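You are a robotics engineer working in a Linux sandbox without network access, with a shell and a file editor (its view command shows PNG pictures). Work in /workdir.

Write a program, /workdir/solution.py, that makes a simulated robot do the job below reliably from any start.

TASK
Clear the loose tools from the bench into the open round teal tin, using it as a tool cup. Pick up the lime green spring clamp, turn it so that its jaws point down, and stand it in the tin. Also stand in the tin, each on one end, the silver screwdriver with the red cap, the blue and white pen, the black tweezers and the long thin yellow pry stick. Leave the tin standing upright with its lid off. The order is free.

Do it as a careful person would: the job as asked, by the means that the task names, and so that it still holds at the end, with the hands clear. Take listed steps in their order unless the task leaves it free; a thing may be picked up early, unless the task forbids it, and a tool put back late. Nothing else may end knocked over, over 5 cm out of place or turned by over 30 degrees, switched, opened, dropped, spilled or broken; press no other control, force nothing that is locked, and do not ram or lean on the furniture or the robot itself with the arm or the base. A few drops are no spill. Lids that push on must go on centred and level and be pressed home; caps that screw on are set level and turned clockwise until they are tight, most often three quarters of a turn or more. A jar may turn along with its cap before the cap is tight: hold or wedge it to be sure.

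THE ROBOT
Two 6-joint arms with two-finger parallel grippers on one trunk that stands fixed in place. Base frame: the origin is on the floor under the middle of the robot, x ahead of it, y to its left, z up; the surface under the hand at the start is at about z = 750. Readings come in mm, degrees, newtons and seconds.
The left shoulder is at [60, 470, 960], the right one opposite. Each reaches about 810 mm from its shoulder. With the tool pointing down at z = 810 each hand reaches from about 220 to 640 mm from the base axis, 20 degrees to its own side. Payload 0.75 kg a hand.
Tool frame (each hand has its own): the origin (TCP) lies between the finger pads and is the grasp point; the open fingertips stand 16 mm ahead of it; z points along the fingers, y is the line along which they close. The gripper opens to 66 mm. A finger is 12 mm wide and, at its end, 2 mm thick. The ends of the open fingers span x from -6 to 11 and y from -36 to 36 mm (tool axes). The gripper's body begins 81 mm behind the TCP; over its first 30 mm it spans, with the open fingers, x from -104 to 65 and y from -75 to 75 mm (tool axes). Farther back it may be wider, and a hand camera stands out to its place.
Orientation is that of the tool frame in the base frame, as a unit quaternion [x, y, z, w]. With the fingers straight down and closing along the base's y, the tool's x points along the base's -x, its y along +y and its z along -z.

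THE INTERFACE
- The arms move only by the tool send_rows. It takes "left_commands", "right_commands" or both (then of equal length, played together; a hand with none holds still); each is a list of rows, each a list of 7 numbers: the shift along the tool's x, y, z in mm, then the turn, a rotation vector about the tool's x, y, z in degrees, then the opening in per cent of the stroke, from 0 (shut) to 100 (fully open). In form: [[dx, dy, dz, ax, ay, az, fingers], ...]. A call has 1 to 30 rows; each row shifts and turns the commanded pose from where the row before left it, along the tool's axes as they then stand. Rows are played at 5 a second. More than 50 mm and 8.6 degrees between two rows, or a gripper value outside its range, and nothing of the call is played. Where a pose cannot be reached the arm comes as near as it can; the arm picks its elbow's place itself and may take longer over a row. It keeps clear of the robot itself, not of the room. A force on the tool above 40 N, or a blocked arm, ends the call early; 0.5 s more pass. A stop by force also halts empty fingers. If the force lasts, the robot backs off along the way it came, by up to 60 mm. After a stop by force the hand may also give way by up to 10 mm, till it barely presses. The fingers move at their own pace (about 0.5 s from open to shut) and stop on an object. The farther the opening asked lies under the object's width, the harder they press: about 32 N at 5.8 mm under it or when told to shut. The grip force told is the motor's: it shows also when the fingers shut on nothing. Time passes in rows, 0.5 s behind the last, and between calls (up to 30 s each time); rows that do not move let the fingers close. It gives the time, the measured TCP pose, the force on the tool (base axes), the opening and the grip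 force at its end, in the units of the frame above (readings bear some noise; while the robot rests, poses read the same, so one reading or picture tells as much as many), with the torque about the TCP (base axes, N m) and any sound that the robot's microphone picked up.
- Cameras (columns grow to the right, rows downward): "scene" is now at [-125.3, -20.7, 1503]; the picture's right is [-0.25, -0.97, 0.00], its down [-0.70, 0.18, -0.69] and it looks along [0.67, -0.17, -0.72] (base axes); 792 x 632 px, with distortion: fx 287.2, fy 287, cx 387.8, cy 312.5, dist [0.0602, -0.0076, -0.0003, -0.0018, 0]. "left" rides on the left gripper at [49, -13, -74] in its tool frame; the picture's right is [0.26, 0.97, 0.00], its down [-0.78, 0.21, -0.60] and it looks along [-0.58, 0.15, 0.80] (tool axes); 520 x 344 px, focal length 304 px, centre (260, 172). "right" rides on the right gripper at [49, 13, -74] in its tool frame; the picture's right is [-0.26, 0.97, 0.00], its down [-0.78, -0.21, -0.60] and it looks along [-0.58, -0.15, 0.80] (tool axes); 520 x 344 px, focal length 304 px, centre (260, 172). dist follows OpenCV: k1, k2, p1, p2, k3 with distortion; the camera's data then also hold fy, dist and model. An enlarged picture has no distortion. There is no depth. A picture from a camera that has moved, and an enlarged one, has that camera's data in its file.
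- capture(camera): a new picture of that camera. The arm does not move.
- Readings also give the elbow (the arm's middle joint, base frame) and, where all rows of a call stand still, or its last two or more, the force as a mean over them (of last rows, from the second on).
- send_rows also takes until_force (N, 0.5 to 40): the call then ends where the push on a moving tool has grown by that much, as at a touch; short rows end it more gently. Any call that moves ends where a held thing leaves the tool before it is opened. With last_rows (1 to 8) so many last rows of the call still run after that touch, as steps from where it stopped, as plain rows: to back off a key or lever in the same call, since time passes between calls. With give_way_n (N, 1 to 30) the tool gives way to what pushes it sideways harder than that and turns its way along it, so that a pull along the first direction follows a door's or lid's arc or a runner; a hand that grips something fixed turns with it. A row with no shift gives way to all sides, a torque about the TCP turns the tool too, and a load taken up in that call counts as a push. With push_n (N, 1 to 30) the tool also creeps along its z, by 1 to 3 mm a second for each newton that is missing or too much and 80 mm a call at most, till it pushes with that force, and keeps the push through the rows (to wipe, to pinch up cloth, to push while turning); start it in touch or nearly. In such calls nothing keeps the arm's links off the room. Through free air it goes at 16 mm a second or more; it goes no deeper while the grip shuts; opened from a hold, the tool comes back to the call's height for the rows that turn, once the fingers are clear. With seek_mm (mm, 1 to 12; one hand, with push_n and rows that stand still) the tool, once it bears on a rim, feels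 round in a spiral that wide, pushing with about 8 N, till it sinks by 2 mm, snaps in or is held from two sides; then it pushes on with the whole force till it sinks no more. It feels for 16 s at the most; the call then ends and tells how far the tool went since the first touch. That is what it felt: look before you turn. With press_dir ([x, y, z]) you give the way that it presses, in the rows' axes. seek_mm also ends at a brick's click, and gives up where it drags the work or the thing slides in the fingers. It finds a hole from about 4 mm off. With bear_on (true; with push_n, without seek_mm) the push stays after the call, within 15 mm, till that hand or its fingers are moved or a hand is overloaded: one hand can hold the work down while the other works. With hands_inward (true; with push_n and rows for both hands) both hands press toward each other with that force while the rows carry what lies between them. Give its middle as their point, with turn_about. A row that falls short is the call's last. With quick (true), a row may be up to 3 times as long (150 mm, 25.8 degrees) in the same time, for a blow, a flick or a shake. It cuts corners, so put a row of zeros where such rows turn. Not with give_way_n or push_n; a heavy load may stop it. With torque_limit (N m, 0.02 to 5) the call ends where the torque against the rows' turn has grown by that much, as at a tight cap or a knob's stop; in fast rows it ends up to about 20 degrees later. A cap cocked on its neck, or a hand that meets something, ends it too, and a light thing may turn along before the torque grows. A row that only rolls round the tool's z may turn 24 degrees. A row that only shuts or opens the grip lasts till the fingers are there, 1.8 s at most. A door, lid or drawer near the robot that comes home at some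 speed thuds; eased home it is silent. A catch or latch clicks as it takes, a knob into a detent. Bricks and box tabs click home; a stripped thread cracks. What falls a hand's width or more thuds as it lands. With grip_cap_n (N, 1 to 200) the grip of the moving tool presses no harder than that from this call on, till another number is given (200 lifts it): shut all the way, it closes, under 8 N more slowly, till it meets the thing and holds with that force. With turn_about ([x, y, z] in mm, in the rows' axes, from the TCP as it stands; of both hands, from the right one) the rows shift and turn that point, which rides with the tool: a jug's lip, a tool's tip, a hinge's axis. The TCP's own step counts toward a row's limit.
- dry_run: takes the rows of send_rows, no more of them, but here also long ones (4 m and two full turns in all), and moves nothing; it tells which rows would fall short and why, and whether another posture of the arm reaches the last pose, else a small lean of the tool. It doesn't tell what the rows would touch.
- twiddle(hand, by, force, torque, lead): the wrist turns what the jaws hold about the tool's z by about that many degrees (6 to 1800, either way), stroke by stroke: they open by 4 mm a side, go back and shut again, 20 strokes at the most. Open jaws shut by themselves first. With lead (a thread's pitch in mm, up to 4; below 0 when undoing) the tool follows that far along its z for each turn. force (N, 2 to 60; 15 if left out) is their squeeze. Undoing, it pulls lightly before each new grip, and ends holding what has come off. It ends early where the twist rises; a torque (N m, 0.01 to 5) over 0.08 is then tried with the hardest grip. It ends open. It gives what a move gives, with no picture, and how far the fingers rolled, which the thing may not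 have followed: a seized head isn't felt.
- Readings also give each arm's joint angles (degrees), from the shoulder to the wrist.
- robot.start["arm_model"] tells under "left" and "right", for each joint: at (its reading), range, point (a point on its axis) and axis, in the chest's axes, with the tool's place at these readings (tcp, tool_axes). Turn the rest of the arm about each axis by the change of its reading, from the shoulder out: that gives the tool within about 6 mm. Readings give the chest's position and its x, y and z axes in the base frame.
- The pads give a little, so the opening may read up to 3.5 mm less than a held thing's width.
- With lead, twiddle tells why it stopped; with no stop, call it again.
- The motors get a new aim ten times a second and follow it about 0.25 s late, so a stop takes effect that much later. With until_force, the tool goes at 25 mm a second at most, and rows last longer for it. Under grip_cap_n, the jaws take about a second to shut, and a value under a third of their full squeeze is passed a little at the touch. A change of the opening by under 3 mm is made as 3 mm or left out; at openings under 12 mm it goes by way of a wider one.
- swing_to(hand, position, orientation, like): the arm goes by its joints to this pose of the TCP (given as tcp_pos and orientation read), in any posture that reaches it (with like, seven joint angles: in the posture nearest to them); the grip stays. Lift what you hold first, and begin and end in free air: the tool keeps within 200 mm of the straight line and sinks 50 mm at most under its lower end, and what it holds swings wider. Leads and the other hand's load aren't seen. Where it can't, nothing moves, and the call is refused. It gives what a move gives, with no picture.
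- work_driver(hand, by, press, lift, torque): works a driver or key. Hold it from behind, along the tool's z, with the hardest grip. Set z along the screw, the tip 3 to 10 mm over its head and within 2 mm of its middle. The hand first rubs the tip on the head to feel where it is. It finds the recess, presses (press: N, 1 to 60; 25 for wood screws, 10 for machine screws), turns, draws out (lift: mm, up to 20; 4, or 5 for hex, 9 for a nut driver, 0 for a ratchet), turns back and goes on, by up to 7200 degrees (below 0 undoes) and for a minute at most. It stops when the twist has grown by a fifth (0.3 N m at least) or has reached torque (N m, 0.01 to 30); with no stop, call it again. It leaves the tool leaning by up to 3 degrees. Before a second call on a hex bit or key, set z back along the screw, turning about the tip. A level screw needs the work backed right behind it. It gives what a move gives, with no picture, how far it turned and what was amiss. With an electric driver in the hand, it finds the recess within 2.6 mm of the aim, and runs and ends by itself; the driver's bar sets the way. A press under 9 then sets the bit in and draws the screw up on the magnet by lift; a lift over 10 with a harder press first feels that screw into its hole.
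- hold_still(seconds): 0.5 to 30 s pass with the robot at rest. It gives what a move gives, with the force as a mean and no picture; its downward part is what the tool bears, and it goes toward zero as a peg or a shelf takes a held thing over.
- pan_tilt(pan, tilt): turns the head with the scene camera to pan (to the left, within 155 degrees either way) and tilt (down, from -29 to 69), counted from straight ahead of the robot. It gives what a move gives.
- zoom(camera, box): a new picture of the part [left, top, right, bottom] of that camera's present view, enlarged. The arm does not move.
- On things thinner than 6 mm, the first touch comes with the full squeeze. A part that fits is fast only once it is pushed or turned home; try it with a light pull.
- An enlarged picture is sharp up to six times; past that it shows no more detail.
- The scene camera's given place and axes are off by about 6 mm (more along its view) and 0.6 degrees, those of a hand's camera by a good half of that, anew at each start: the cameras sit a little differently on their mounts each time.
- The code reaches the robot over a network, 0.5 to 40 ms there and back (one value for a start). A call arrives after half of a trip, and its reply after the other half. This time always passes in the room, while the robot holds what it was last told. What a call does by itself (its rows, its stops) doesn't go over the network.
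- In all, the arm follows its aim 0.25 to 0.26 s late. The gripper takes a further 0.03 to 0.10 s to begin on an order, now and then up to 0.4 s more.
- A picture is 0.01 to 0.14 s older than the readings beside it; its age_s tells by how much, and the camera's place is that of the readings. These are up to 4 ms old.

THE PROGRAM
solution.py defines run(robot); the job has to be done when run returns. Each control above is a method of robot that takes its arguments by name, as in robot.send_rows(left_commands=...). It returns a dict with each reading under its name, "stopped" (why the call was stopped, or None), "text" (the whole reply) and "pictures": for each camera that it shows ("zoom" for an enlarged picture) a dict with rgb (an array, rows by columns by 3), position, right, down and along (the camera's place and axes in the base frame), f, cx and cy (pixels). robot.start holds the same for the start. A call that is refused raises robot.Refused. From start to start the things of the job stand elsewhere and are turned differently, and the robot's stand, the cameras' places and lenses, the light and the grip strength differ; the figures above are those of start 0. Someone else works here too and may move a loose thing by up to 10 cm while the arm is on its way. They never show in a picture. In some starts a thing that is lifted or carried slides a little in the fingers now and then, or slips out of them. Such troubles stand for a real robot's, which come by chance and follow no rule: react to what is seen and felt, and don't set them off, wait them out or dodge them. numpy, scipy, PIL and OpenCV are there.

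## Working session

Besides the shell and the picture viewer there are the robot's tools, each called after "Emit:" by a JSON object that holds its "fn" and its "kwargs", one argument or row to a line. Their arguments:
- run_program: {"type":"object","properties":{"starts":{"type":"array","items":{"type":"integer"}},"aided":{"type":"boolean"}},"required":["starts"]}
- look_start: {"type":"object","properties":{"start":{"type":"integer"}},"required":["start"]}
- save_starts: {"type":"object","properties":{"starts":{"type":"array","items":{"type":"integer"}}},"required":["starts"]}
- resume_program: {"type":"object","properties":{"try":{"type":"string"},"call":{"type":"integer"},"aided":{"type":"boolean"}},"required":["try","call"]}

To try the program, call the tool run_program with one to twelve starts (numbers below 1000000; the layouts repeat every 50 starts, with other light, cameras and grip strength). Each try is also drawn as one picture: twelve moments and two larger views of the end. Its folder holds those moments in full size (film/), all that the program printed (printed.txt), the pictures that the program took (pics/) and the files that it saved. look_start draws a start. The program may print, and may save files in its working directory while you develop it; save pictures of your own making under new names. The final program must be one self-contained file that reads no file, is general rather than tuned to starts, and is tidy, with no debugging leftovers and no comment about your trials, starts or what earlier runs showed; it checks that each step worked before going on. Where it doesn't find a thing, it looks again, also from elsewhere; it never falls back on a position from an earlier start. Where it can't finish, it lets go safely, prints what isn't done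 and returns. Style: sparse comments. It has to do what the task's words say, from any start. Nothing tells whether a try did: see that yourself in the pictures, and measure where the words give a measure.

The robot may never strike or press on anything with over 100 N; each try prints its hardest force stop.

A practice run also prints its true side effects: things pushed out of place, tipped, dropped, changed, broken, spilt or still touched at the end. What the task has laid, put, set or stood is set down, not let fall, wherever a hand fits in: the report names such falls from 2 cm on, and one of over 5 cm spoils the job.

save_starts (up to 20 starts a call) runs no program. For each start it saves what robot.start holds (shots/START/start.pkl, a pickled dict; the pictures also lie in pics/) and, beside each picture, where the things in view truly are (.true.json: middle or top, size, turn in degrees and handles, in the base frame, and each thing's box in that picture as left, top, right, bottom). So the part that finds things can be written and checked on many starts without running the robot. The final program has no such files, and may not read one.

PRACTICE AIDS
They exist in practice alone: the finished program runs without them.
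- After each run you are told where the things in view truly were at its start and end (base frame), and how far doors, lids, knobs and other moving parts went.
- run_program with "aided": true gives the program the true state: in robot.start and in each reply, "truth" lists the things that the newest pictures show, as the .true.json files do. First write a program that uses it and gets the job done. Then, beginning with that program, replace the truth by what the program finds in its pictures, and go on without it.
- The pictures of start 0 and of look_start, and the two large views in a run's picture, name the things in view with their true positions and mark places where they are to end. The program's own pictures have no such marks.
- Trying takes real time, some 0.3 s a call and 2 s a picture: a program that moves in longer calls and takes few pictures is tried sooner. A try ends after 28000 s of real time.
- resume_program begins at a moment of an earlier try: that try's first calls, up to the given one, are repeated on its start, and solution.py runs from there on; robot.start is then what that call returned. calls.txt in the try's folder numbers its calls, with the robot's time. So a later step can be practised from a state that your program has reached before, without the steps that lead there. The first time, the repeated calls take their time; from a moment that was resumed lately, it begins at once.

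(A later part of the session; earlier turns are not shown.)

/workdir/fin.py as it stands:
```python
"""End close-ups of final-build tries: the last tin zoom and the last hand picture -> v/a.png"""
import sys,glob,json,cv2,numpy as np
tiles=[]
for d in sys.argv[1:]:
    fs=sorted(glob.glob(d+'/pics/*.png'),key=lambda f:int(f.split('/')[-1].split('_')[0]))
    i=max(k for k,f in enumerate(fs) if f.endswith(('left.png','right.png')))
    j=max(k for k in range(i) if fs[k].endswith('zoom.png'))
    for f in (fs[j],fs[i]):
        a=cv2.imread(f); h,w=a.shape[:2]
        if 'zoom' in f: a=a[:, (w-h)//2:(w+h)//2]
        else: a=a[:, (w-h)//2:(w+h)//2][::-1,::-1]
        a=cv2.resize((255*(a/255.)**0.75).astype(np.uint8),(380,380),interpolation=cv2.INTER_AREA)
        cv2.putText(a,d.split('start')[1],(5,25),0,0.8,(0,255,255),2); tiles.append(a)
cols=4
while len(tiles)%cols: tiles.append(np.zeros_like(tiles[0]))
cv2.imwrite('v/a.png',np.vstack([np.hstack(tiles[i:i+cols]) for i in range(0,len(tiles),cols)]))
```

Emit:
{"fn": "run_program", "kwargs": {
  "starts": [416142,369191,100843,290344,355895,89234,489062,731624,91351,302747],
  "aided": false
}}

```text
start 416142: the program ran to its end; ended at 508 s after 421 calls; force stops 0; side effects: none; picture: runs/049_start416142/film.png
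truly, at the start (base frame, mm): lime spring clamp middle [413.0, -90.0, 755.0], turned 91.0 degrees; teal tin top [565.0, -50.0, 754.0], turned -75.0 degrees; red capped screwdriver middle [471.0, 31.0, 755.0], turned -72.0 degrees; blue pen middle [507.0, -210.0, 755.0], turned 4.0 degrees; black tweezers middle [535.0, 158.0, 754.0], turned -97.0 degrees; yellow pry stick middle [447.0, 202.0, 752.0], turned -40.0 degrees; clamp arm middle [429.0, -89.0, 755.0], turned to -0.0 degrees (shut 0.0, open 28.0); teal tin middle [565.0, -50.0, 781.0], turned -75.0 degrees; glue brush middle [670.0, -112.0, 754.0], turned -90.0 degrees; logic board middle [685.0, -210.0, 751.0], turned -86.0 degrees; test button middle [695.0, -25.0, 773.0], slid to -0.0 (shut 0.0, open 2.0); logic board middle [685.0, -285.0, 751.0], turned -95.0 degrees; black tweezers leg middle [531.0, 159.0, 754.0], turned to -0.0 degrees (shut 0.0, open 4.0); glue pot lid middle [688.0, -353.0, 766.0], turned -90.0 degrees; ultraviolet glue pot middle [688.0, -353.0, 759.0], turned -90.0 degrees; charging pad middle [745.0, -118.0, 755.0], turned -90.0 degrees
truly, at the end (base frame, mm): lime spring clamp middle [562.0, -32.0, 793.0], turned 53.0 degrees; teal tin top [566.0, -49.0, 754.0], turned -76.0 degrees; red capped screwdriver middle [580.0, -59.0, 804.0], turned 10.0 degrees; blue pen middle [571.0, -70.0, 813.0], turned 146.0 degrees; black tweezers middle [576.0, -49.0, 798.0], turned 174.0 degrees; yellow pry stick middle [553.0, -29.0, 815.0], turned 58.0 degrees; small glue cap middle [475.0, 629.0, 751.0], turned -90.0 degrees; squeezed glue tube middle [548.0, 594.0, 757.0], turned -90.0 degrees; teal tin lid middle [600.0, 330.0, 755.0], turned -90.0 degrees; pink pick middle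 [642.0, 620.0, 761.0], turned -28.0 degrees; right white box middle [642.0, 632.0, 778.0], turned -93.0 degrees; large foam tray middle [571.0, 749.0, 761.0], turned -95.0 degrees; blue test board middle [673.0, 494.0, 757.0], turned -44.0 degrees; white tablet frame middle [561.0, 753.0, 753.0], turned -96.0 degrees
truly, parts that move: clamp arm turns from 0 (shut) to 28 (open) degrees: -0 at the start, -0 to 28 on the way, -0 at the end; test button slides from 0 (shut) to 2 (open) mm: -0 at the start, -0 to -0 on the way, -0 at the end; black tweezers leg turns from 0 (shut) to 4 (open) degrees: -0 at the start, -0 to 3.9 on the way, -0 at the end; heat dial turns from 0 (shut) to 180 (open) degrees: 0 at the start, 0 to 0 on the way, 0 at the end; red capped screwdriver swivel turns from 0 (shut) to 360 (open) degrees: -0 at the start, -11.4 to 1.7 on the way, -11.3 at the end; cleaner lid turns from 0 (shut) to 105 (open) degrees: -0 at the start, -0 to -0 on the way, -0 at the end; heating plate switch turns from -9 (shut) to 9 (open) degrees: -9 at the start, -9 to -9 on the way, -9 at the end; cleaner start button slides from 0 (shut) to 2 (open) mm: -0 at the start, -0 to -0 on the way, -0 at the end

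start 369191: the program ran to its end; ended at 427 s after 359 calls; force stops 0; side effects: none; picture: runs/049_start369191/film.png
truly, at the start (base frame, mm): lime spring clamp middle [522.0, -34.0, 755.0], turned -104.0 degrees; teal tin top [484.0, 88.0, 754.0], turned -88.0 degrees; red capped screwdriver middle [392.0, 136.0, 755.0], turned 121.0 degrees; blue pen middle [416.0, -39.0, 755.0], turned 12.0 degrees; black tweezers middle [533.0, 237.0, 754.0], turned -170.0 degrees; yellow pry stick middle [379.0, 335.0, 752.0], turned 73.0 degrees; red capped screwdriver swivel middle [359.0, 192.0, 755.0], turned to -0.0 degrees (shut 0.0, open 360.0); teal tin lid middle [550.0, 380.0, 755.0], turned -90.0 degrees; black tweezers leg middle [533.0, 241.0, 754.0], turned to -0.0 degrees (shut 0.0, open 4.0); heating plate switch middle [663.0, 310.0, 782.0], turned to -9.0 degrees (shut -9.0, open 9.0); teal tin middle [484.0, 88.0, 781.0], turned -88.0 degrees; shielded earpiece speaker middle [647.0, 380.0, 754.0], turned -88.0 degrees; curing button middle [670.0, -440.0, 813.0], slid to -0.0 (shut 0.0, open 2.0); clear mixed flex bag middle [673.0, 382.0, 754.0]; slim earpiece speaker middle [675.0, 381.0, 753.0], turned -91.0 degrees; yellow microfibre cloth middle [698.0, -562.0, 751.0], its own corners [[616.0, -483.0, 751.0], [619.0, -640.0, 751.0], [776.0, -640.0, 751.0], [773.0, -482.0, 751.0]], 100% lying open
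truly, at the end (base frame, mm): lime spring clamp middle [476.0, 101.0, 792.0], turned 95.0 degrees; teal tin top [484.0, 88.0, 754.0], turned -88.0 degrees; red capped screwdriver middle [496.0, 83.0, 802.0], turned 7.0 degrees; blue pen middle [501.0, 75.0, 813.0], turned -169.0 degrees; black tweezers middle [495.0, 92.0, 798.0], turned 11.0 degrees; yellow pry stick middle [472.0, 73.0, 805.0], turned -86.0 degrees; squeezed glue tube middle [498.0, 644.0, 757.0], turned -90.0 degrees; teal tin lid middle [550.0, 380.0, 755.0], turned -90.0 degrees; blue test board middle [623.0, 544.0, 757.0], turned -45.0 degrees; curing button middle [670.0, -440.0, 813.0], slid to -0.0 (shut 0.0, open 2.0); pink pick middle [592.0, 670.0, 761.0], turned -28.0 degrees; right white box middle [592.0, 681.0, 778.0], turned -93.0 degrees; shielded earpiece speaker middle [647.0, 380.0, 754.0], turned -88.0 degrees; removed phone display middle [624.0, 719.0, 807.0], turned -128.0 degrees; glue pot lid middle [638.0, -303.0, 766.0], turned -90.0 degrees
truly, parts that move: red capped screwdriver swivel turns from 0 (shut) to 360 (open) degrees: -0 at the start, -0 to 17.6 on the way, 17.6 at the end; black tweezers leg turns from 0 (shut) to 4 (open) degrees: -0 at the start, -0 to 3.9 on the way, -0 at the end; heating plate switch turns from -9 (shut) to 9 (open) degrees: -9 at the start, -9 to -9 on the way, -9 at the end; curing button slides from 0 (shut) to 2 (open) mm: -0 at the start, -0 to -0 on the way, -0 at the end; clamp arm turns from 0 (shut) to 28 (open) degrees: -0 at the start, -0 to 28 on the way, -0 at the end; test button slides from 0 (shut) to 2 (open) mm: -0 at the start, -0 to -0 on the way, -0 at the end; heat dial turns from 0 (shut) to 180 (open) degrees: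 0 at the start, 0 to 0 on the way, 0 at the end

start 100843: the program ran to its end; ended at 559 s after 464 calls; force stops 0; side effects: none; picture: runs/049_start100843/film.png
truly, at the start (base frame, mm): lime spring clamp middle [410.0, 66.0, 755.0], turned -120.0 degrees; teal tin top [549.0, 163.0, 754.0], turned 133.0 degrees; red capped screwdriver middle [347.0, 68.0, 755.0], turned 100.0 degrees; blue pen middle [339.0, -88.0, 755.0], turned -52.0 degrees; black tweezers middle [345.0, 181.0, 754.0], turned 31.0 degrees; yellow pry stick middle [416.0, 178.0, 752.0], turned -90.0 degrees; teal tin lid middle [500.0, 330.0, 755.0], turned -90.0 degrees; black tweezers leg middle [347.0, 177.0, 754.0], turned to -0.0 degrees (shut 0.0, open 4.0); teal tin middle [549.0, 163.0, 781.0], turned 133.0 degrees; red capped screwdriver swivel middle [336.0, 132.0, 755.0], turned to -0.0 degrees (shut 0.0, open 360.0); heating plate switch middle [613.0, 260.0, 782.0], turned to -9.0 degrees (shut -9.0, open 9.0); clamp arm middle [395.0, 73.0, 755.0], turned to -0.0 degrees (shut 0.0, open 28.0); shielded earpiece speaker middle [597.0, 330.0, 754.0], turned -88.0 degrees; heat dial middle [603.0, 114.0, 779.0], turned to 0.0 degrees (shut 0.0, open 180.0); clear mixed flex bag middle [623.0, 332.0, 754.0]; slim earpiece speaker middle [625.0, 331.0, 753.0], turned -91.0 degrees
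truly, at the end (base frame, mm): lime spring clamp middle [562.0, 160.0, 792.0], turned -61.0 degrees; teal tin top [547.0, 164.0, 754.0], turned 139.0 degrees; red capped screwdriver middle [559.0, 176.0, 803.0], turned 2.0 degrees; blue pen middle [531.0, 176.0, 810.0], turned -69.0 degrees; yellow pry stick middle [559.0, 182.0, 808.0], turned 2.0 degrees; squeezed glue tube middle [448.0, 594.0, 757.0], turned -90.0 degrees; teal tin lid middle [500.0, 330.0, 755.0], turned -90.0 degrees; pink pick middle [542.0, 620.0, 761.0], turned -28.0 degrees; right white box middle [542.0, 632.0, 778.0], turned -93.0 degrees; blue test board middle [573.0, 494.0, 757.0], turned -44.0 degrees; curing button middle [620.0, -490.0, 813.0], slid to -0.0 (shut 0.0, open 2.0); removed phone display middle [574.0, 669.0, 807.0], turned -128.0 degrees; white film scrap middle [471.0, 740.0, 763.0], turned -60.0 degrees; glue pot lid middle [588.0, -353.0, 766.0], turned -90.0 degrees; large foam tray middle [471.0, 749.0, 761.0], turned -95.0 degrees; white tablet frame middle [461.0, 753.0, 753.0], turned -96.0 degrees
truly, parts that move: black tweezers leg turns from 0 (shut) to 4 (open) degrees: -0 at the start, -0 to 3.9 on the way, -0 at the end; red capped screwdriver swivel turns from 0 (shut) to 360 (open) degrees: -0 at the start, -5.4 to 21.5 on the way, 21.5 at the end; heating plate switch turns from -9 (shut) to 9 (open) degrees: -9 at the start, -9 to -9 on the way, -9 at the end; clamp arm turns from 0 (shut) to 28 (open) degrees: -0 at the start, -0 to 28 on the way, -0 at the end; heat dial turns from 0 (shut) to 180 (open) degrees: 0 at the start, 0 to 0 on the way, 0 at the end; curing button slides from 0 (shut) to 2 (open) mm: -0 at the start, -0 to -0 on the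 way, -0 at the end; test button slides from 0 (shut) to 2 (open) mm: -0 at the start, -0 to -0 on the way, -0 at the end; cleaner lid turns from 0 (shut) to 105 (open) degrees: -0 at the start, -0 to -0 on the way, -0 at the end

start 290344: the program ran to its end; ended at 541 s after 443 calls; force stops 0; side effects: none; picture: runs/049_start290344/film.png
truly, at the start (base frame, mm): lime spring clamp middle [486.0, -44.0, 755.0], turned 140.0 degrees; teal tin top [384.0, -24.0, 754.0], turned 142.0 degrees; red capped screwdriver middle [352.0, 88.0, 755.0], turned -137.0 degrees; blue pen middle [375.0, -187.0, 755.0], turned 91.0 degrees; black tweezers middle [450.0, 74.0, 754.0], turned -97.0 degrees; yellow pry stick middle [388.0, 253.0, 752.0], turned 66.0 degrees; teal tin lid middle [500.0, 330.0, 755.0], turned -90.0 degrees; heating plate switch middle [613.0, 260.0, 782.0], turned to -9.0 degrees (shut -9.0, open 9.0); teal tin middle [384.0, -24.0, 781.0], turned 142.0 degrees; shielded earpiece speaker middle [597.0, 330.0, 754.0], turned -88.0 degrees; black tweezers leg middle [446.0, 75.0, 754.0], turned to -0.0 degrees (shut 0.0, open 4.0); heat dial middle [603.0, 114.0, 779.0], turned to 0.0 degrees (shut 0.0, open 180.0); clear mixed flex bag middle [623.0, 332.0, 754.0]; slim earpiece speaker middle [625.0, 331.0, 753.0], turned -91.0 degrees; red capped screwdriver swivel middle [305.0, 44.0, 755.0], turned to -0.0 degrees (shut 0.0, open 360.0); charging port middle [646.0, 332.0, 754.0], turned 91.0 degrees
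truly, at the end (base frame, mm): lime spring clamp middle [372.0, -11.0, 793.0], turned 66.0 degrees; blue pen middle [396.0, -25.0, 813.0], turned -153.0 degrees; black tweezers middle [391.0, -17.0, 799.0], turned -162.0 degrees; yellow pry stick middle [376.0, -34.0, 814.0], turned -52.0 degrees; squeezed glue tube middle [448.0, 594.0, 757.0], turned -90.0 degrees; teal tin lid middle [500.0, 330.0, 755.0], turned -90.0 degrees; pink pick middle [542.0, 620.0, 761.0], turned -28.0 degrees; right white box middle [542.0, 632.0, 778.0], turned -93.0 degrees; blue test board middle [573.0, 494.0, 757.0], turned -44.0 degrees; curing button middle [620.0, -490.0, 813.0], slid to -0.0 (shut 0.0, open 2.0); removed phone display middle [574.0, 669.0, 807.0], turned -128.0 degrees; white film scrap middle [471.0, 740.0, 763.0], turned -60.0 degrees; glue pot lid middle [588.0, -353.0, 766.0], turned -90.0 degrees; large foam tray middle [471.0, 749.0, 761.0], turned -95.0 degrees; white film scrap middle [496.0, 739.0, 763.0], turned -62.0 degrees; white tablet frame middle [461.0, 753.0, 753.0], turned -96.0 degrees
truly, parts that move: heating plate switch turns from -9 (shut) to 9 (open) degrees: -9 at the start, -9 to -9 on the way, -9 at the end; black tweezers leg turns from 0 (shut) to 4 (open) degrees: -0 at the start, -0 to 3.9 on the way, -0 at the end; heat dial turns from 0 (shut) to 180 (open) degrees: 0 at the start, 0 to 0 on the way, 0 at the end; red capped screwdriver swivel turns from 0 (shut) to 360 (open) degrees: -0 at the start, -3.8 to 20.9 on the way, -3.7 at the end; clamp arm turns from 0 (shut) to 28 (open) degrees: -0 at the start, -0 to 28 on the way, -0 at the end; curing button slides from 0 (shut) to 2 (open) mm: -0 at the start, -0 to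 -0 on the way, -0 at the end; test button slides from 0 (shut) to 2 (open) mm: -0 at the start, -0 to -0 on the way, -0 at the end; cleaner start button slides from 0 (shut) to 2 (open) mm: -0 at the start, -0 to -0 on the way, -0 at the end

start 355895: the program ran to its end; ended at 468 s after 415 calls; force stops 0; side effects: none; picture: runs/049_start355895/film.png
truly, at the start (base frame, mm): lime spring clamp middle [371.0, 49.0, 755.0], turned 148.0 degrees; teal tin top [471.0, -4.0, 754.0], turned -86.0 degrees; red capped screwdriver middle [371.0, 146.0, 755.0], turned 172.0 degrees; blue pen middle [362.0, -225.0, 755.0], turned -43.0 degrees; black tweezers middle [532.0, 177.0, 754.0], turned 40.0 degrees; yellow pry stick middle [367.0, 307.0, 752.0], turned -76.0 degrees; teal tin lid middle [500.0, 330.0, 755.0], turned -90.0 degrees; teal tin middle [471.0, -4.0, 781.0], turned -86.0 degrees; red capped screwdriver swivel middle [306.0, 155.0, 755.0], turned to -0.0 degrees (shut 0.0, open 360.0); black tweezers leg middle [534.0, 173.0, 754.0], turned to -0.0 degrees (shut 0.0, open 4.0); heating plate switch middle [613.0, 260.0, 782.0], turned to -9.0 degrees (shut -9.0, open 9.0); clamp arm middle [380.0, 62.0, 755.0], turned to -0.0 degrees (shut 0.0, open 28.0); shielded earpiece speaker middle [597.0, 330.0, 754.0], turned -88.0 degrees; clear mixed flex bag middle [623.0, 332.0, 754.0]; slim earpiece speaker middle [625.0, 331.0, 753.0], turned -91.0 degrees; heat dial middle [603.0, 114.0, 779.0], turned to 0.0 degrees (shut 0.0, open 180.0)
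truly, at the end (base frame, mm): lime spring clamp middle [488.0, -14.0, 793.0], turned -104.0 degrees; teal tin top [475.0, -4.0, 754.0], turned -86.0 degrees; red capped screwdriver middle [472.0, 9.0, 802.0], turned 72.0 degrees; blue pen middle [465.0, 17.0, 816.0], turned 68.0 degrees; black tweezers middle [487.0, -3.0, 799.0], turned 160.0 degrees; yellow pry stick middle [493.0, 4.0, 806.0], turned -24.0 degrees; squeezed glue tube middle [448.0, 594.0, 757.0], turned -90.0 degrees; teal tin lid middle [500.0, 330.0, 755.0], turned -90.0 degrees; pink pick middle [542.0, 620.0, 761.0], turned -28.0 degrees; right white box middle [542.0, 631.0, 778.0], turned -93.0 degrees; curing button middle [620.0, -490.0, 813.0], slid to -0.0 (shut 0.0, open 2.0); blue test board middle [573.0, 494.0, 757.0], turned -45.0 degrees; removed phone display middle [574.0, 669.0, 807.0], turned -128.0 degrees; white film scrap middle [472.0, 740.0, 763.0], turned -60.0 degrees; glue pot lid middle [588.0, -353.0, 766.0], turned -90.0 degrees; large foam tray middle [471.0, 748.0, 761.0], turned -95.0 degrees
truly, parts that move: red capped screwdriver swivel turns from 0 (shut) to 360 (open) degrees: -0 at the start, -39.1 to 2.3 on the way, -39.1 at the end; black tweezers leg turns from 0 (shut) to 4 (open) degrees: -0 at the start, -0 to 3.9 on the way, -0 at the end; heating plate switch turns from -9 (shut) to 9 (open) degrees: -9 at the start, -9 to -9 on the way, -9 at the end; clamp arm turns from 0 (shut) to 28 (open) degrees: -0 at the start, -0 to 28 on the way, -0 at the end; heat dial turns from 0 (shut) to 180 (open) degrees: 0 at the start, 0 to 0 on the way, 0 at the end; test button slides from 0 (shut) to 2 (open) mm: -0 at the start, -0 to -0 on the way, -0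 at the end; curing button slides from 0 (shut) to 2 (open) mm: -0 at the start, -0 to -0 on the way, -0 at the end; cleaner lid turns from 0 (shut) to 105 (open) degrees: -0 at the start, -0 to -0 on the way, -0 at the end

start 89234: the program ran to its end; ended at 510 s after 415 calls; force stops 0; side effects: none; picture: runs/049_start89234/film.png
truly, at the start (base frame, mm): lime spring clamp middle [528.0, -38.0, 755.0], turned 115.0 degrees; teal tin top [386.0, 35.0, 754.0], turned 172.0 degrees; red capped screwdriver middle [401.0, 186.0, 755.0], turned 66.0 degrees; blue pen middle [480.0, -186.0, 755.0], turned -155.0 degrees; black tweezers middle [523.0, 179.0, 754.0], turned -32.0 degrees; yellow pry stick middle [374.0, 319.0, 752.0], turned 124.0 degrees; teal tin middle [386.0, 35.0, 781.0], turned 172.0 degrees; teal tin lid middle [500.0, 330.0, 755.0], turned -90.0 degrees; black tweezers leg middle [521.0, 175.0, 754.0], turned to -0.0 degrees (shut 0.0, open 4.0); heating plate switch middle [613.0, 260.0, 782.0], turned to -9.0 degrees (shut -9.0, open 9.0); shielded earpiece speaker middle [597.0, 330.0, 754.0], turned -88.0 degrees; clamp arm middle [543.0, -31.0, 755.0], turned to -0.0 degrees (shut 0.0, open 28.0); heat dial middle [603.0, 114.0, 779.0], turned to 0.0 degrees (shut 0.0, open 180.0); clear mixed flex bag middle [623.0, 332.0, 754.0]; slim earpiece speaker middle [625.0, 331.0, 753.0], turned -91.0 degrees; glue brush middle [570.0, -112.0, 754.0], turned -90.0 degrees
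truly, at the end (base frame, mm): lime spring clamp middle [395.0, 21.0, 792.0], turned -62.0 degrees; red capped screwdriver middle [398.0, 37.0, 802.0], turned -6.0 degrees; blue pen middle [405.0, 44.0, 815.0], turned -12.0 degrees; black tweezers middle [395.0, 29.0, 802.0], turned 172.0 degrees; yellow pry stick middle [368.0, 45.0, 806.0], turned -78.0 degrees; squeezed glue tube middle [448.0, 594.0, 757.0], turned -90.0 degrees; teal tin lid middle [500.0, 330.0, 755.0], turned -90.0 degrees; pink pick middle [542.0, 620.0, 761.0], turned -28.0 degrees; right white box middle [542.0, 632.0, 778.0], turned -93.0 degrees; blue test board middle [573.0, 494.0, 757.0], turned -44.0 degrees; curing button middle [620.0, -490.0, 813.0], slid to -0.0 (shut 0.0, open 2.0); removed phone display middle [574.0, 669.0, 807.0], turned -128.0 degrees; white film scrap middle [471.0, 740.0, 763.0], turned -60.0 degrees; large foam tray middle [471.0, 749.0, 761.0], turned -95.0 degrees; glue pot lid middle [588.0, -353.0, 766.0], turned -90.0 degrees; white film scrap middle [496.0, 739.0, 763.0], turned -62.0 degrees
truly, parts that move: black tweezers leg turns from 0 (shut) to 4 (open) degrees: -0 at the start, -0 to 3.9 on the way, -0 at the end; heating plate switch turns from -9 (shut) to 9 (open) degrees: -9 at the start, -9 to -9 on the way, -9 at the end; clamp arm turns from 0 (shut) to 28 (open) degrees: -0 at the start, -0 to 28 on the way, -0 at the end; heat dial turns from 0 (shut) to 180 (open) degrees: 0 at the start, 0 to 0 on the way, 0 at the end; test button slides from 0 (shut) to 2 (open) mm: -0 at the start, -0 to -0 on the way, -0 at the end; curing button slides from 0 (shut) to 2 (open) mm: -0 at the start, -0 to -0 on the way, -0 at the end; red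 capped screwdriver swivel turns from 0 (shut) to 360 (open) degrees: -0 at the start, -0 to 35.8 on the way, 35.8 at the end; cleaner start button slides from 0 (shut) to 2 (open) mm: -0 at the start, -0 to -0 on the way, -0 at the end
clamp: it is out of reach that way

start 489062: the program ran to its end; ended at 554 s after 447 calls; force stops 0; side effects: none; picture: runs/049_start489062/film.png
truly, at the start (base frame, mm): lime spring clamp middle [493.0, -3.0, 755.0], turned -1.0 degrees; teal tin top [507.0, 143.0, 754.0], turned -90.0 degrees; red capped screwdriver middle [348.0, 189.0, 755.0], turned -48.0 degrees; blue pen middle [387.0, -172.0, 755.0], turned 7.0 degrees; black tweezers middle [472.0, 193.0, 754.0], turned 0.0 degrees; yellow pry stick middle [374.0, 310.0, 752.0], turned 15.0 degrees; clamp arm middle [493.0, -20.0, 755.0], turned to -0.0 degrees (shut 0.0, open 28.0); red capped screwdriver swivel middle [391.0, 141.0, 755.0], turned to -0.0 degrees (shut 0.0, open 360.0); teal tin middle [507.0, 143.0, 781.0], turned -90.0 degrees; test button middle [595.0, -25.0, 773.0], slid to -0.0 (shut 0.0, open 2.0); glue brush middle [570.0, -112.0, 754.0], turned -90.0 degrees; black tweezers leg middle [472.0, 189.0, 754.0], turned to -0.0 degrees (shut 0.0, open 4.0); teal tin lid middle [500.0, 330.0, 755.0], turned -90.0 degrees; speaker tester middle [625.0, 5.0, 763.0], turned -90.0 degrees; heat dial middle [603.0, 114.0, 779.0], turned to 0.0 degrees (shut 0.0, open 180.0); logic board middle [585.0, -210.0, 751.0], turned -86.0 degrees
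truly, at the end (base frame, mm): lime spring clamp middle [521.0, 140.0, 792.0], turned -61.0 degrees; teal tin top [509.0, 143.0, 754.0], turned -92.0 degrees; red capped screwdriver middle [527.0, 147.0, 805.0], turned -40.0 degrees; blue pen middle [498.0, 126.0, 810.0], turned 92.0 degrees; black tweezers middle [511.0, 135.0, 803.0], turned 109.0 degrees; yellow pry stick middle [502.0, 165.0, 811.0], turned 48.0 degrees; squeezed glue tube middle [448.0, 594.0, 757.0], turned -90.0 degrees; teal tin lid middle [500.0, 330.0, 755.0], turned -90.0 degrees; pink pick middle [542.0, 620.0, 761.0], turned -28.0 degrees; right white box middle [542.0, 631.0, 778.0], turned -93.0 degrees; blue test board middle [573.0, 494.0, 757.0], turned -45.0 degrees; curing button middle [620.0, -490.0, 813.0], slid to -0.0 (shut 0.0, open 2.0); removed phone display middle [574.0, 669.0, 807.0], turned -128.0 degrees; white film scrap middle [472.0, 740.0, 763.0], turned -60.0 degrees; glue pot lid middle [588.0, -353.0, 766.0], turned -90.0 degrees; large foam tray middle [471.0, 748.0, 761.0], turned -95.0 degrees
truly, parts that move: clamp arm turns from 0 (shut) to 28 (open) degrees: -0 at the start, -0 to 28 on the way, -0 at the end; red capped screwdriver swivel turns from 0 (shut) to 360 (open) degrees: -0 at the start, -3.6 to 0.3 on the way, 0.3 at the end; test button slides from 0 (shut) to 2 (open) mm: -0 at the start, -0 to -0 on the way, -0 at the end; black tweezers leg turns from 0 (shut) to 4 (open) degrees: -0 at the start, -0 to 3.9 on the way, -0 at the end; heat dial turns from 0 (shut) to 180 (open) degrees: 0 at the start, 0 to 0 on the way, 0 at the end; curing button slides from 0 (shut) to 2 (open) mm: -0 at the start, -0 to -0 on the way, -0 at the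 end; heating plate switch turns from -9 (shut) to 9 (open) degrees: -9 at the start, -9 to -9 on the way, -9 at the end; cleaner start button slides from 0 (shut) to 2 (open) mm: -0 at the start, -0 to -0 on the way, -0 at the end

start 731624: the program ran to its end; ended at 591 s after 496 calls; force stops 0; side effects: none; picture: runs/049_start731624/film.png
truly, at the start (base frame, mm): lime spring clamp middle [411.0, -140.0, 755.0], turned -78.0 degrees; teal tin top [514.0, 189.0, 754.0], turned -5.0 degrees; red capped screwdriver middle [338.0, 27.0, 755.0], turned -81.0 degrees; blue pen middle [395.0, -224.0, 755.0], turned -177.0 degrees; black tweezers middle [338.0, 241.0, 754.0], turned -86.0 degrees; yellow pry stick middle [376.0, 272.0, 752.0], turned -95.0 degrees; black tweezers leg middle [334.0, 241.0, 754.0], turned to -0.0 degrees (shut 0.0, open 4.0); teal tin middle [514.0, 189.0, 781.0], turned -5.0 degrees; teal tin lid middle [500.0, 330.0, 755.0], turned -90.0 degrees; heating plate switch middle [613.0, 260.0, 782.0], turned to -9.0 degrees (shut -9.0, open 9.0); clamp arm middle [395.0, -144.0, 755.0], turned to -0.0 degrees (shut 0.0, open 28.0); red capped screwdriver swivel middle [348.0, -38.0, 755.0], turned to -0.0 degrees (shut 0.0, open 360.0); shielded earpiece speaker middle [597.0, 330.0, 754.0], turned -88.0 degrees; heat dial middle [603.0, 114.0, 779.0], turned to 0.0 degrees (shut 0.0, open 180.0); clear mixed flex bag middle [623.0, 332.0, 754.0]; slim earpiece speaker middle [625.0, 331.0, 753.0], turned -91.0 degrees
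truly, at the end (base frame, mm): lime spring clamp middle [524.0, 179.0, 792.0], turned -83.0 degrees; teal tin top [512.0, 189.0, 754.0], turned -6.0 degrees; red capped screwdriver middle [501.0, 200.0, 803.0], turned 90.0 degrees; blue pen middle [531.0, 195.0, 812.0], turned -14.0 degrees; black tweezers middle [522.0, 186.0, 798.0], turned 169.0 degrees; yellow pry stick middle [530.0, 203.0, 809.0], turned -18.0 degrees; squeezed glue tube middle [448.0, 594.0, 757.0], turned -90.0 degrees; red capped screwdriver swivel middle [501.0, 238.0, 856.0], turned to -57.7 degrees (shut 0.0, open 360.0); teal tin lid middle [500.0, 330.0, 755.0], turned -90.0 degrees; pink pick middle [542.0, 620.0, 761.0], turned -28.0 degrees; right white box middle [542.0, 632.0, 778.0], turned -93.0 degrees; blue test board middle [573.0, 494.0, 757.0], turned -44.0 degrees; curing button middle [620.0, -490.0, 813.0], slid to -0.0 (shut 0.0, open 2.0); removed phone display middle [574.0, 669.0, 807.0], turned -128.0 degrees; white film scrap middle [471.0, 740.0, 763.0], turned -60.0 degrees; glue pot lid middle [588.0, -353.0, 766.0], turned -90.0 degrees
truly, parts that move: black tweezers leg turns from 0 (shut) to 4 (open) degrees: -0 at the start, -0 to 3.9 on the way, -0 at the end; heating plate switch turns from -9 (shut) to 9 (open) degrees: -9 at the start, -9 to -9 on the way, -9 at the end; clamp arm turns from 0 (shut) to 28 (open) degrees: -0 at the start, -0 to 28 on the way, -0 at the end; red capped screwdriver swivel turns from 0 (shut) to 360 (open) degrees: -0 at the start, -57.7 to 0.8 on the way, -57.7 at the end; heat dial turns from 0 (shut) to 180 (open) degrees: 0 at the start, 0 to 0 on the way, 0 at the end; test button slides from 0 (shut) to 2 (open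) mm: -0 at the start, -0 to -0 on the way, -0 at the end; curing button slides from 0 (shut) to 2 (open) mm: -0 at the start, -0 to -0 on the way, -0 at the end; cleaner start button slides from 0 (shut) to 2 (open) mm: -0 at the start, -0 to -0 on the way, -0 at the end

start 91351: the program ran to its end; ended at 432 s after 362 calls; force stops 0; side effects: none; picture: runs/049_start91351/film.png
truly, at the start (base frame, mm): lime spring clamp middle [441.0, -138.0, 755.0], turned -114.0 degrees; teal tin top [442.0, 89.0, 754.0], turned -42.0 degrees; red capped screwdriver middle [372.0, 162.0, 755.0], turned 94.0 degrees; blue pen middle [512.0, -139.0, 755.0], turned 79.0 degrees; black tweezers middle [470.0, 291.0, 754.0], turned -86.0 degrees; yellow pry stick middle [426.0, 308.0, 752.0], turned 110.0 degrees; black tweezers leg middle [466.0, 291.0, 754.0], turned to -0.0 degrees (shut 0.0, open 4.0); red capped screwdriver swivel middle [368.0, 227.0, 755.0], turned to -0.0 degrees (shut 0.0, open 360.0); teal tin lid middle [550.0, 380.0, 755.0], turned -90.0 degrees; teal tin middle [442.0, 89.0, 781.0], turned -42.0 degrees; heating plate switch middle [663.0, 310.0, 782.0], turned to -9.0 degrees (shut -9.0, open 9.0); heat dial middle [653.0, 164.0, 779.0], turned to 0.0 degrees (shut 0.0, open 180.0); shielded earpiece speaker middle [647.0, 380.0, 754.0], turned -88.0 degrees; clear mixed flex bag middle [673.0, 382.0, 754.0]; slim earpiece speaker middle [675.0, 381.0, 753.0], turned -91.0 degrees; clamp arm middle [426.0, -131.0, 755.0], turned to -0.0 degrees (shut 0.0, open 28.0)
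truly, at the end (base frame, mm): lime spring clamp middle [431.0, 99.0, 792.0], turned 76.0 degrees; teal tin top [442.0, 89.0, 754.0], turned -42.0 degrees; red capped screwdriver middle [447.0, 92.0, 807.0], turned 82.0 degrees; blue pen middle [435.0, 96.0, 818.0], turned -135.0 degrees; black tweezers middle [439.0, 95.0, 804.0], turned -103.0 degrees; yellow pry stick middle [454.0, 77.0, 804.0], turned -81.0 degrees; squeezed glue tube middle [498.0, 644.0, 757.0], turned -90.0 degrees; teal tin lid middle [550.0, 380.0, 755.0], turned -90.0 degrees; blue test board middle [623.0, 544.0, 757.0], turned -45.0 degrees; pink pick middle [592.0, 670.0, 761.0], turned -28.0 degrees; curing button middle [670.0, -440.0, 813.0], slid to -0.0 (shut 0.0, open 2.0); red capped screwdriver swivel middle [451.0, 123.0, 864.0], turned to -19.4 degrees (shut 0.0, open 360.0); right white box middle [592.0, 681.0, 778.0], turned -93.0 degrees; shielded earpiece speaker middle [647.0, 380.0, 754.0], turned -88.0 degrees; removed phone display middle [624.0, 719.0, 807.0], turned -128.0 degrees
truly, parts that move: black tweezers leg turns from 0 (shut) to 4 (open) degrees: -0 at the start, -0 to 3.9 on the way, -0 at the end; red capped screwdriver swivel turns from 0 (shut) to 360 (open) degrees: -0 at the start, -19.4 to 1.2 on the way, -19.4 at the end; heating plate switch turns from -9 (shut) to 9 (open) degrees: -9 at the start, -9 to -9 on the way, -9 at the end; heat dial turns from 0 (shut) to 180 (open) degrees: 0 at the start, 0 to 0 on the way, 0 at the end; clamp arm turns from 0 (shut) to 28 (open) degrees: -0 at the start, -0 to 28 on the way, -0 at the end; curing button slides from 0 (shut) to 2 (open) mm: -0 at the start, -0 to -0 on the way, -0 at the end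; cleaner start button slides from 0 (shut) to 2 (open) mm: -0 at the start, -0 to -0 on the way, -0 at the end; test button slides from 0 (shut) to 2 (open) mm: -0 at the start, -0 to -0 on the way, -0 at the end

start 302747: the program ran to its end; ended at 764 s after 597 calls; force stops 0; side effects: none; picture: runs/049_start302747/film.png
truly, at the start (base frame, mm): lime spring clamp middle [613.0, -112.0, 755.0], turned -92.0 degrees; teal tin top [604.0, 163.0, 754.0], turned -41.0 degrees; red capped screwdriver middle [471.0, 18.0, 755.0], turned 14.0 degrees; blue pen middle [500.0, -110.0, 755.0], turned 27.0 degrees; black tweezers middle [644.0, 276.0, 754.0], turned -38.0 degrees; yellow pry stick middle [420.0, 258.0, 752.0], turned 82.0 degrees; red capped screwdriver swivel middle [533.0, 34.0, 755.0], turned to -0.0 degrees (shut 0.0, open 360.0); clamp arm middle [597.0, -112.0, 755.0], turned to -0.0 degrees (shut 0.0, open 28.0); teal tin lid middle [600.0, 380.0, 755.0], turned -90.0 degrees; teal tin middle [604.0, 163.0, 781.0], turned -41.0 degrees; black tweezers leg middle [640.0, 272.0, 754.0], turned to -0.0 degrees (shut 0.0, open 4.0); glue brush middle [670.0, -62.0, 754.0], turned -90.0 degrees; heating plate switch middle [713.0, 310.0, 782.0], turned to -9.0 degrees (shut -9.0, open 9.0); shielded earpiece speaker middle [697.0, 380.0, 754.0], turned -88.0 degrees; heat dial middle [703.0, 164.0, 779.0], turned to 0.0 degrees (shut 0.0, open 180.0); test button middle [695.0, 25.0, 773.0], slid to -0.0 (shut 0.0, open 2.0)
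truly, at the end (base frame, mm): lime spring clamp middle [616.0, 154.0, 792.0], turned -79.0 degrees; teal tin top [603.0, 163.0, 754.0], turned -40.0 degrees; red capped screwdriver middle [590.0, 172.0, 804.0], turned 100.0 degrees; blue pen middle [621.0, 171.0, 810.0], turned 174.0 degrees; black tweezers middle [613.0, 161.0, 801.0], turned 175.0 degrees; yellow pry stick middle [618.0, 179.0, 808.0], turned -6.0 degrees; squeezed glue tube middle [548.0, 644.0, 757.0], turned -90.0 degrees; teal tin lid middle [600.0, 380.0, 755.0], turned -90.0 degrees; red capped screwdriver swivel middle [583.0, 209.0, 857.0], turned to 75.8 degrees (shut 0.0, open 360.0)
truly, parts that move: red capped screwdriver swivel turns from 0 (shut) to 360 (open) degrees: -0 at the start, -17.9 to 75.8 on the way, 75.8 at the end; clamp arm turns from 0 (shut) to 28 (open) degrees: -0 at the start, -0 to 28 on the way, -0 at the end; black tweezers leg turns from 0 (shut) to 4 (open) degrees: -0 at the start, -0 to 3.9 on the way, 0.1 at the end; heating plate switch turns from -9 (shut) to 9 (open) degrees: -9 at the start, -9 to -9 on the way, -9 at the end; heat dial turns from 0 (shut) to 180 (open) degrees: 0 at the start, 0 to 0 on the way, 0 at the end; test button slides from 0 (shut) to 2 (open) mm: -0 at the start, -0 to -0 on the way, -0 at the end; cleaner start button slides from 0 (shut) to 2 (open) mm: -0 at the start, -0 to -0 on the way, -0 at the end; curing button slides from 0 (shut) to 2 (open) mm: -0 at the start, -0 to -0 on the way, -0 at the end
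```

```bash
cd /workdir && python fin.py runs/049_* && for r in runs/049_*; do echo $r $(cat $r/printed.txt 2>/dev/null); done
```

```text
runs/049_start100843
runs/049_start290344
runs/049_start302747
runs/049_start355895
runs/049_start369191
runs/049_start416142
runs/049_start489062
runs/049_start731624
runs/049_start89234 clamp: it is out of reach that way
runs/049_start91351
```

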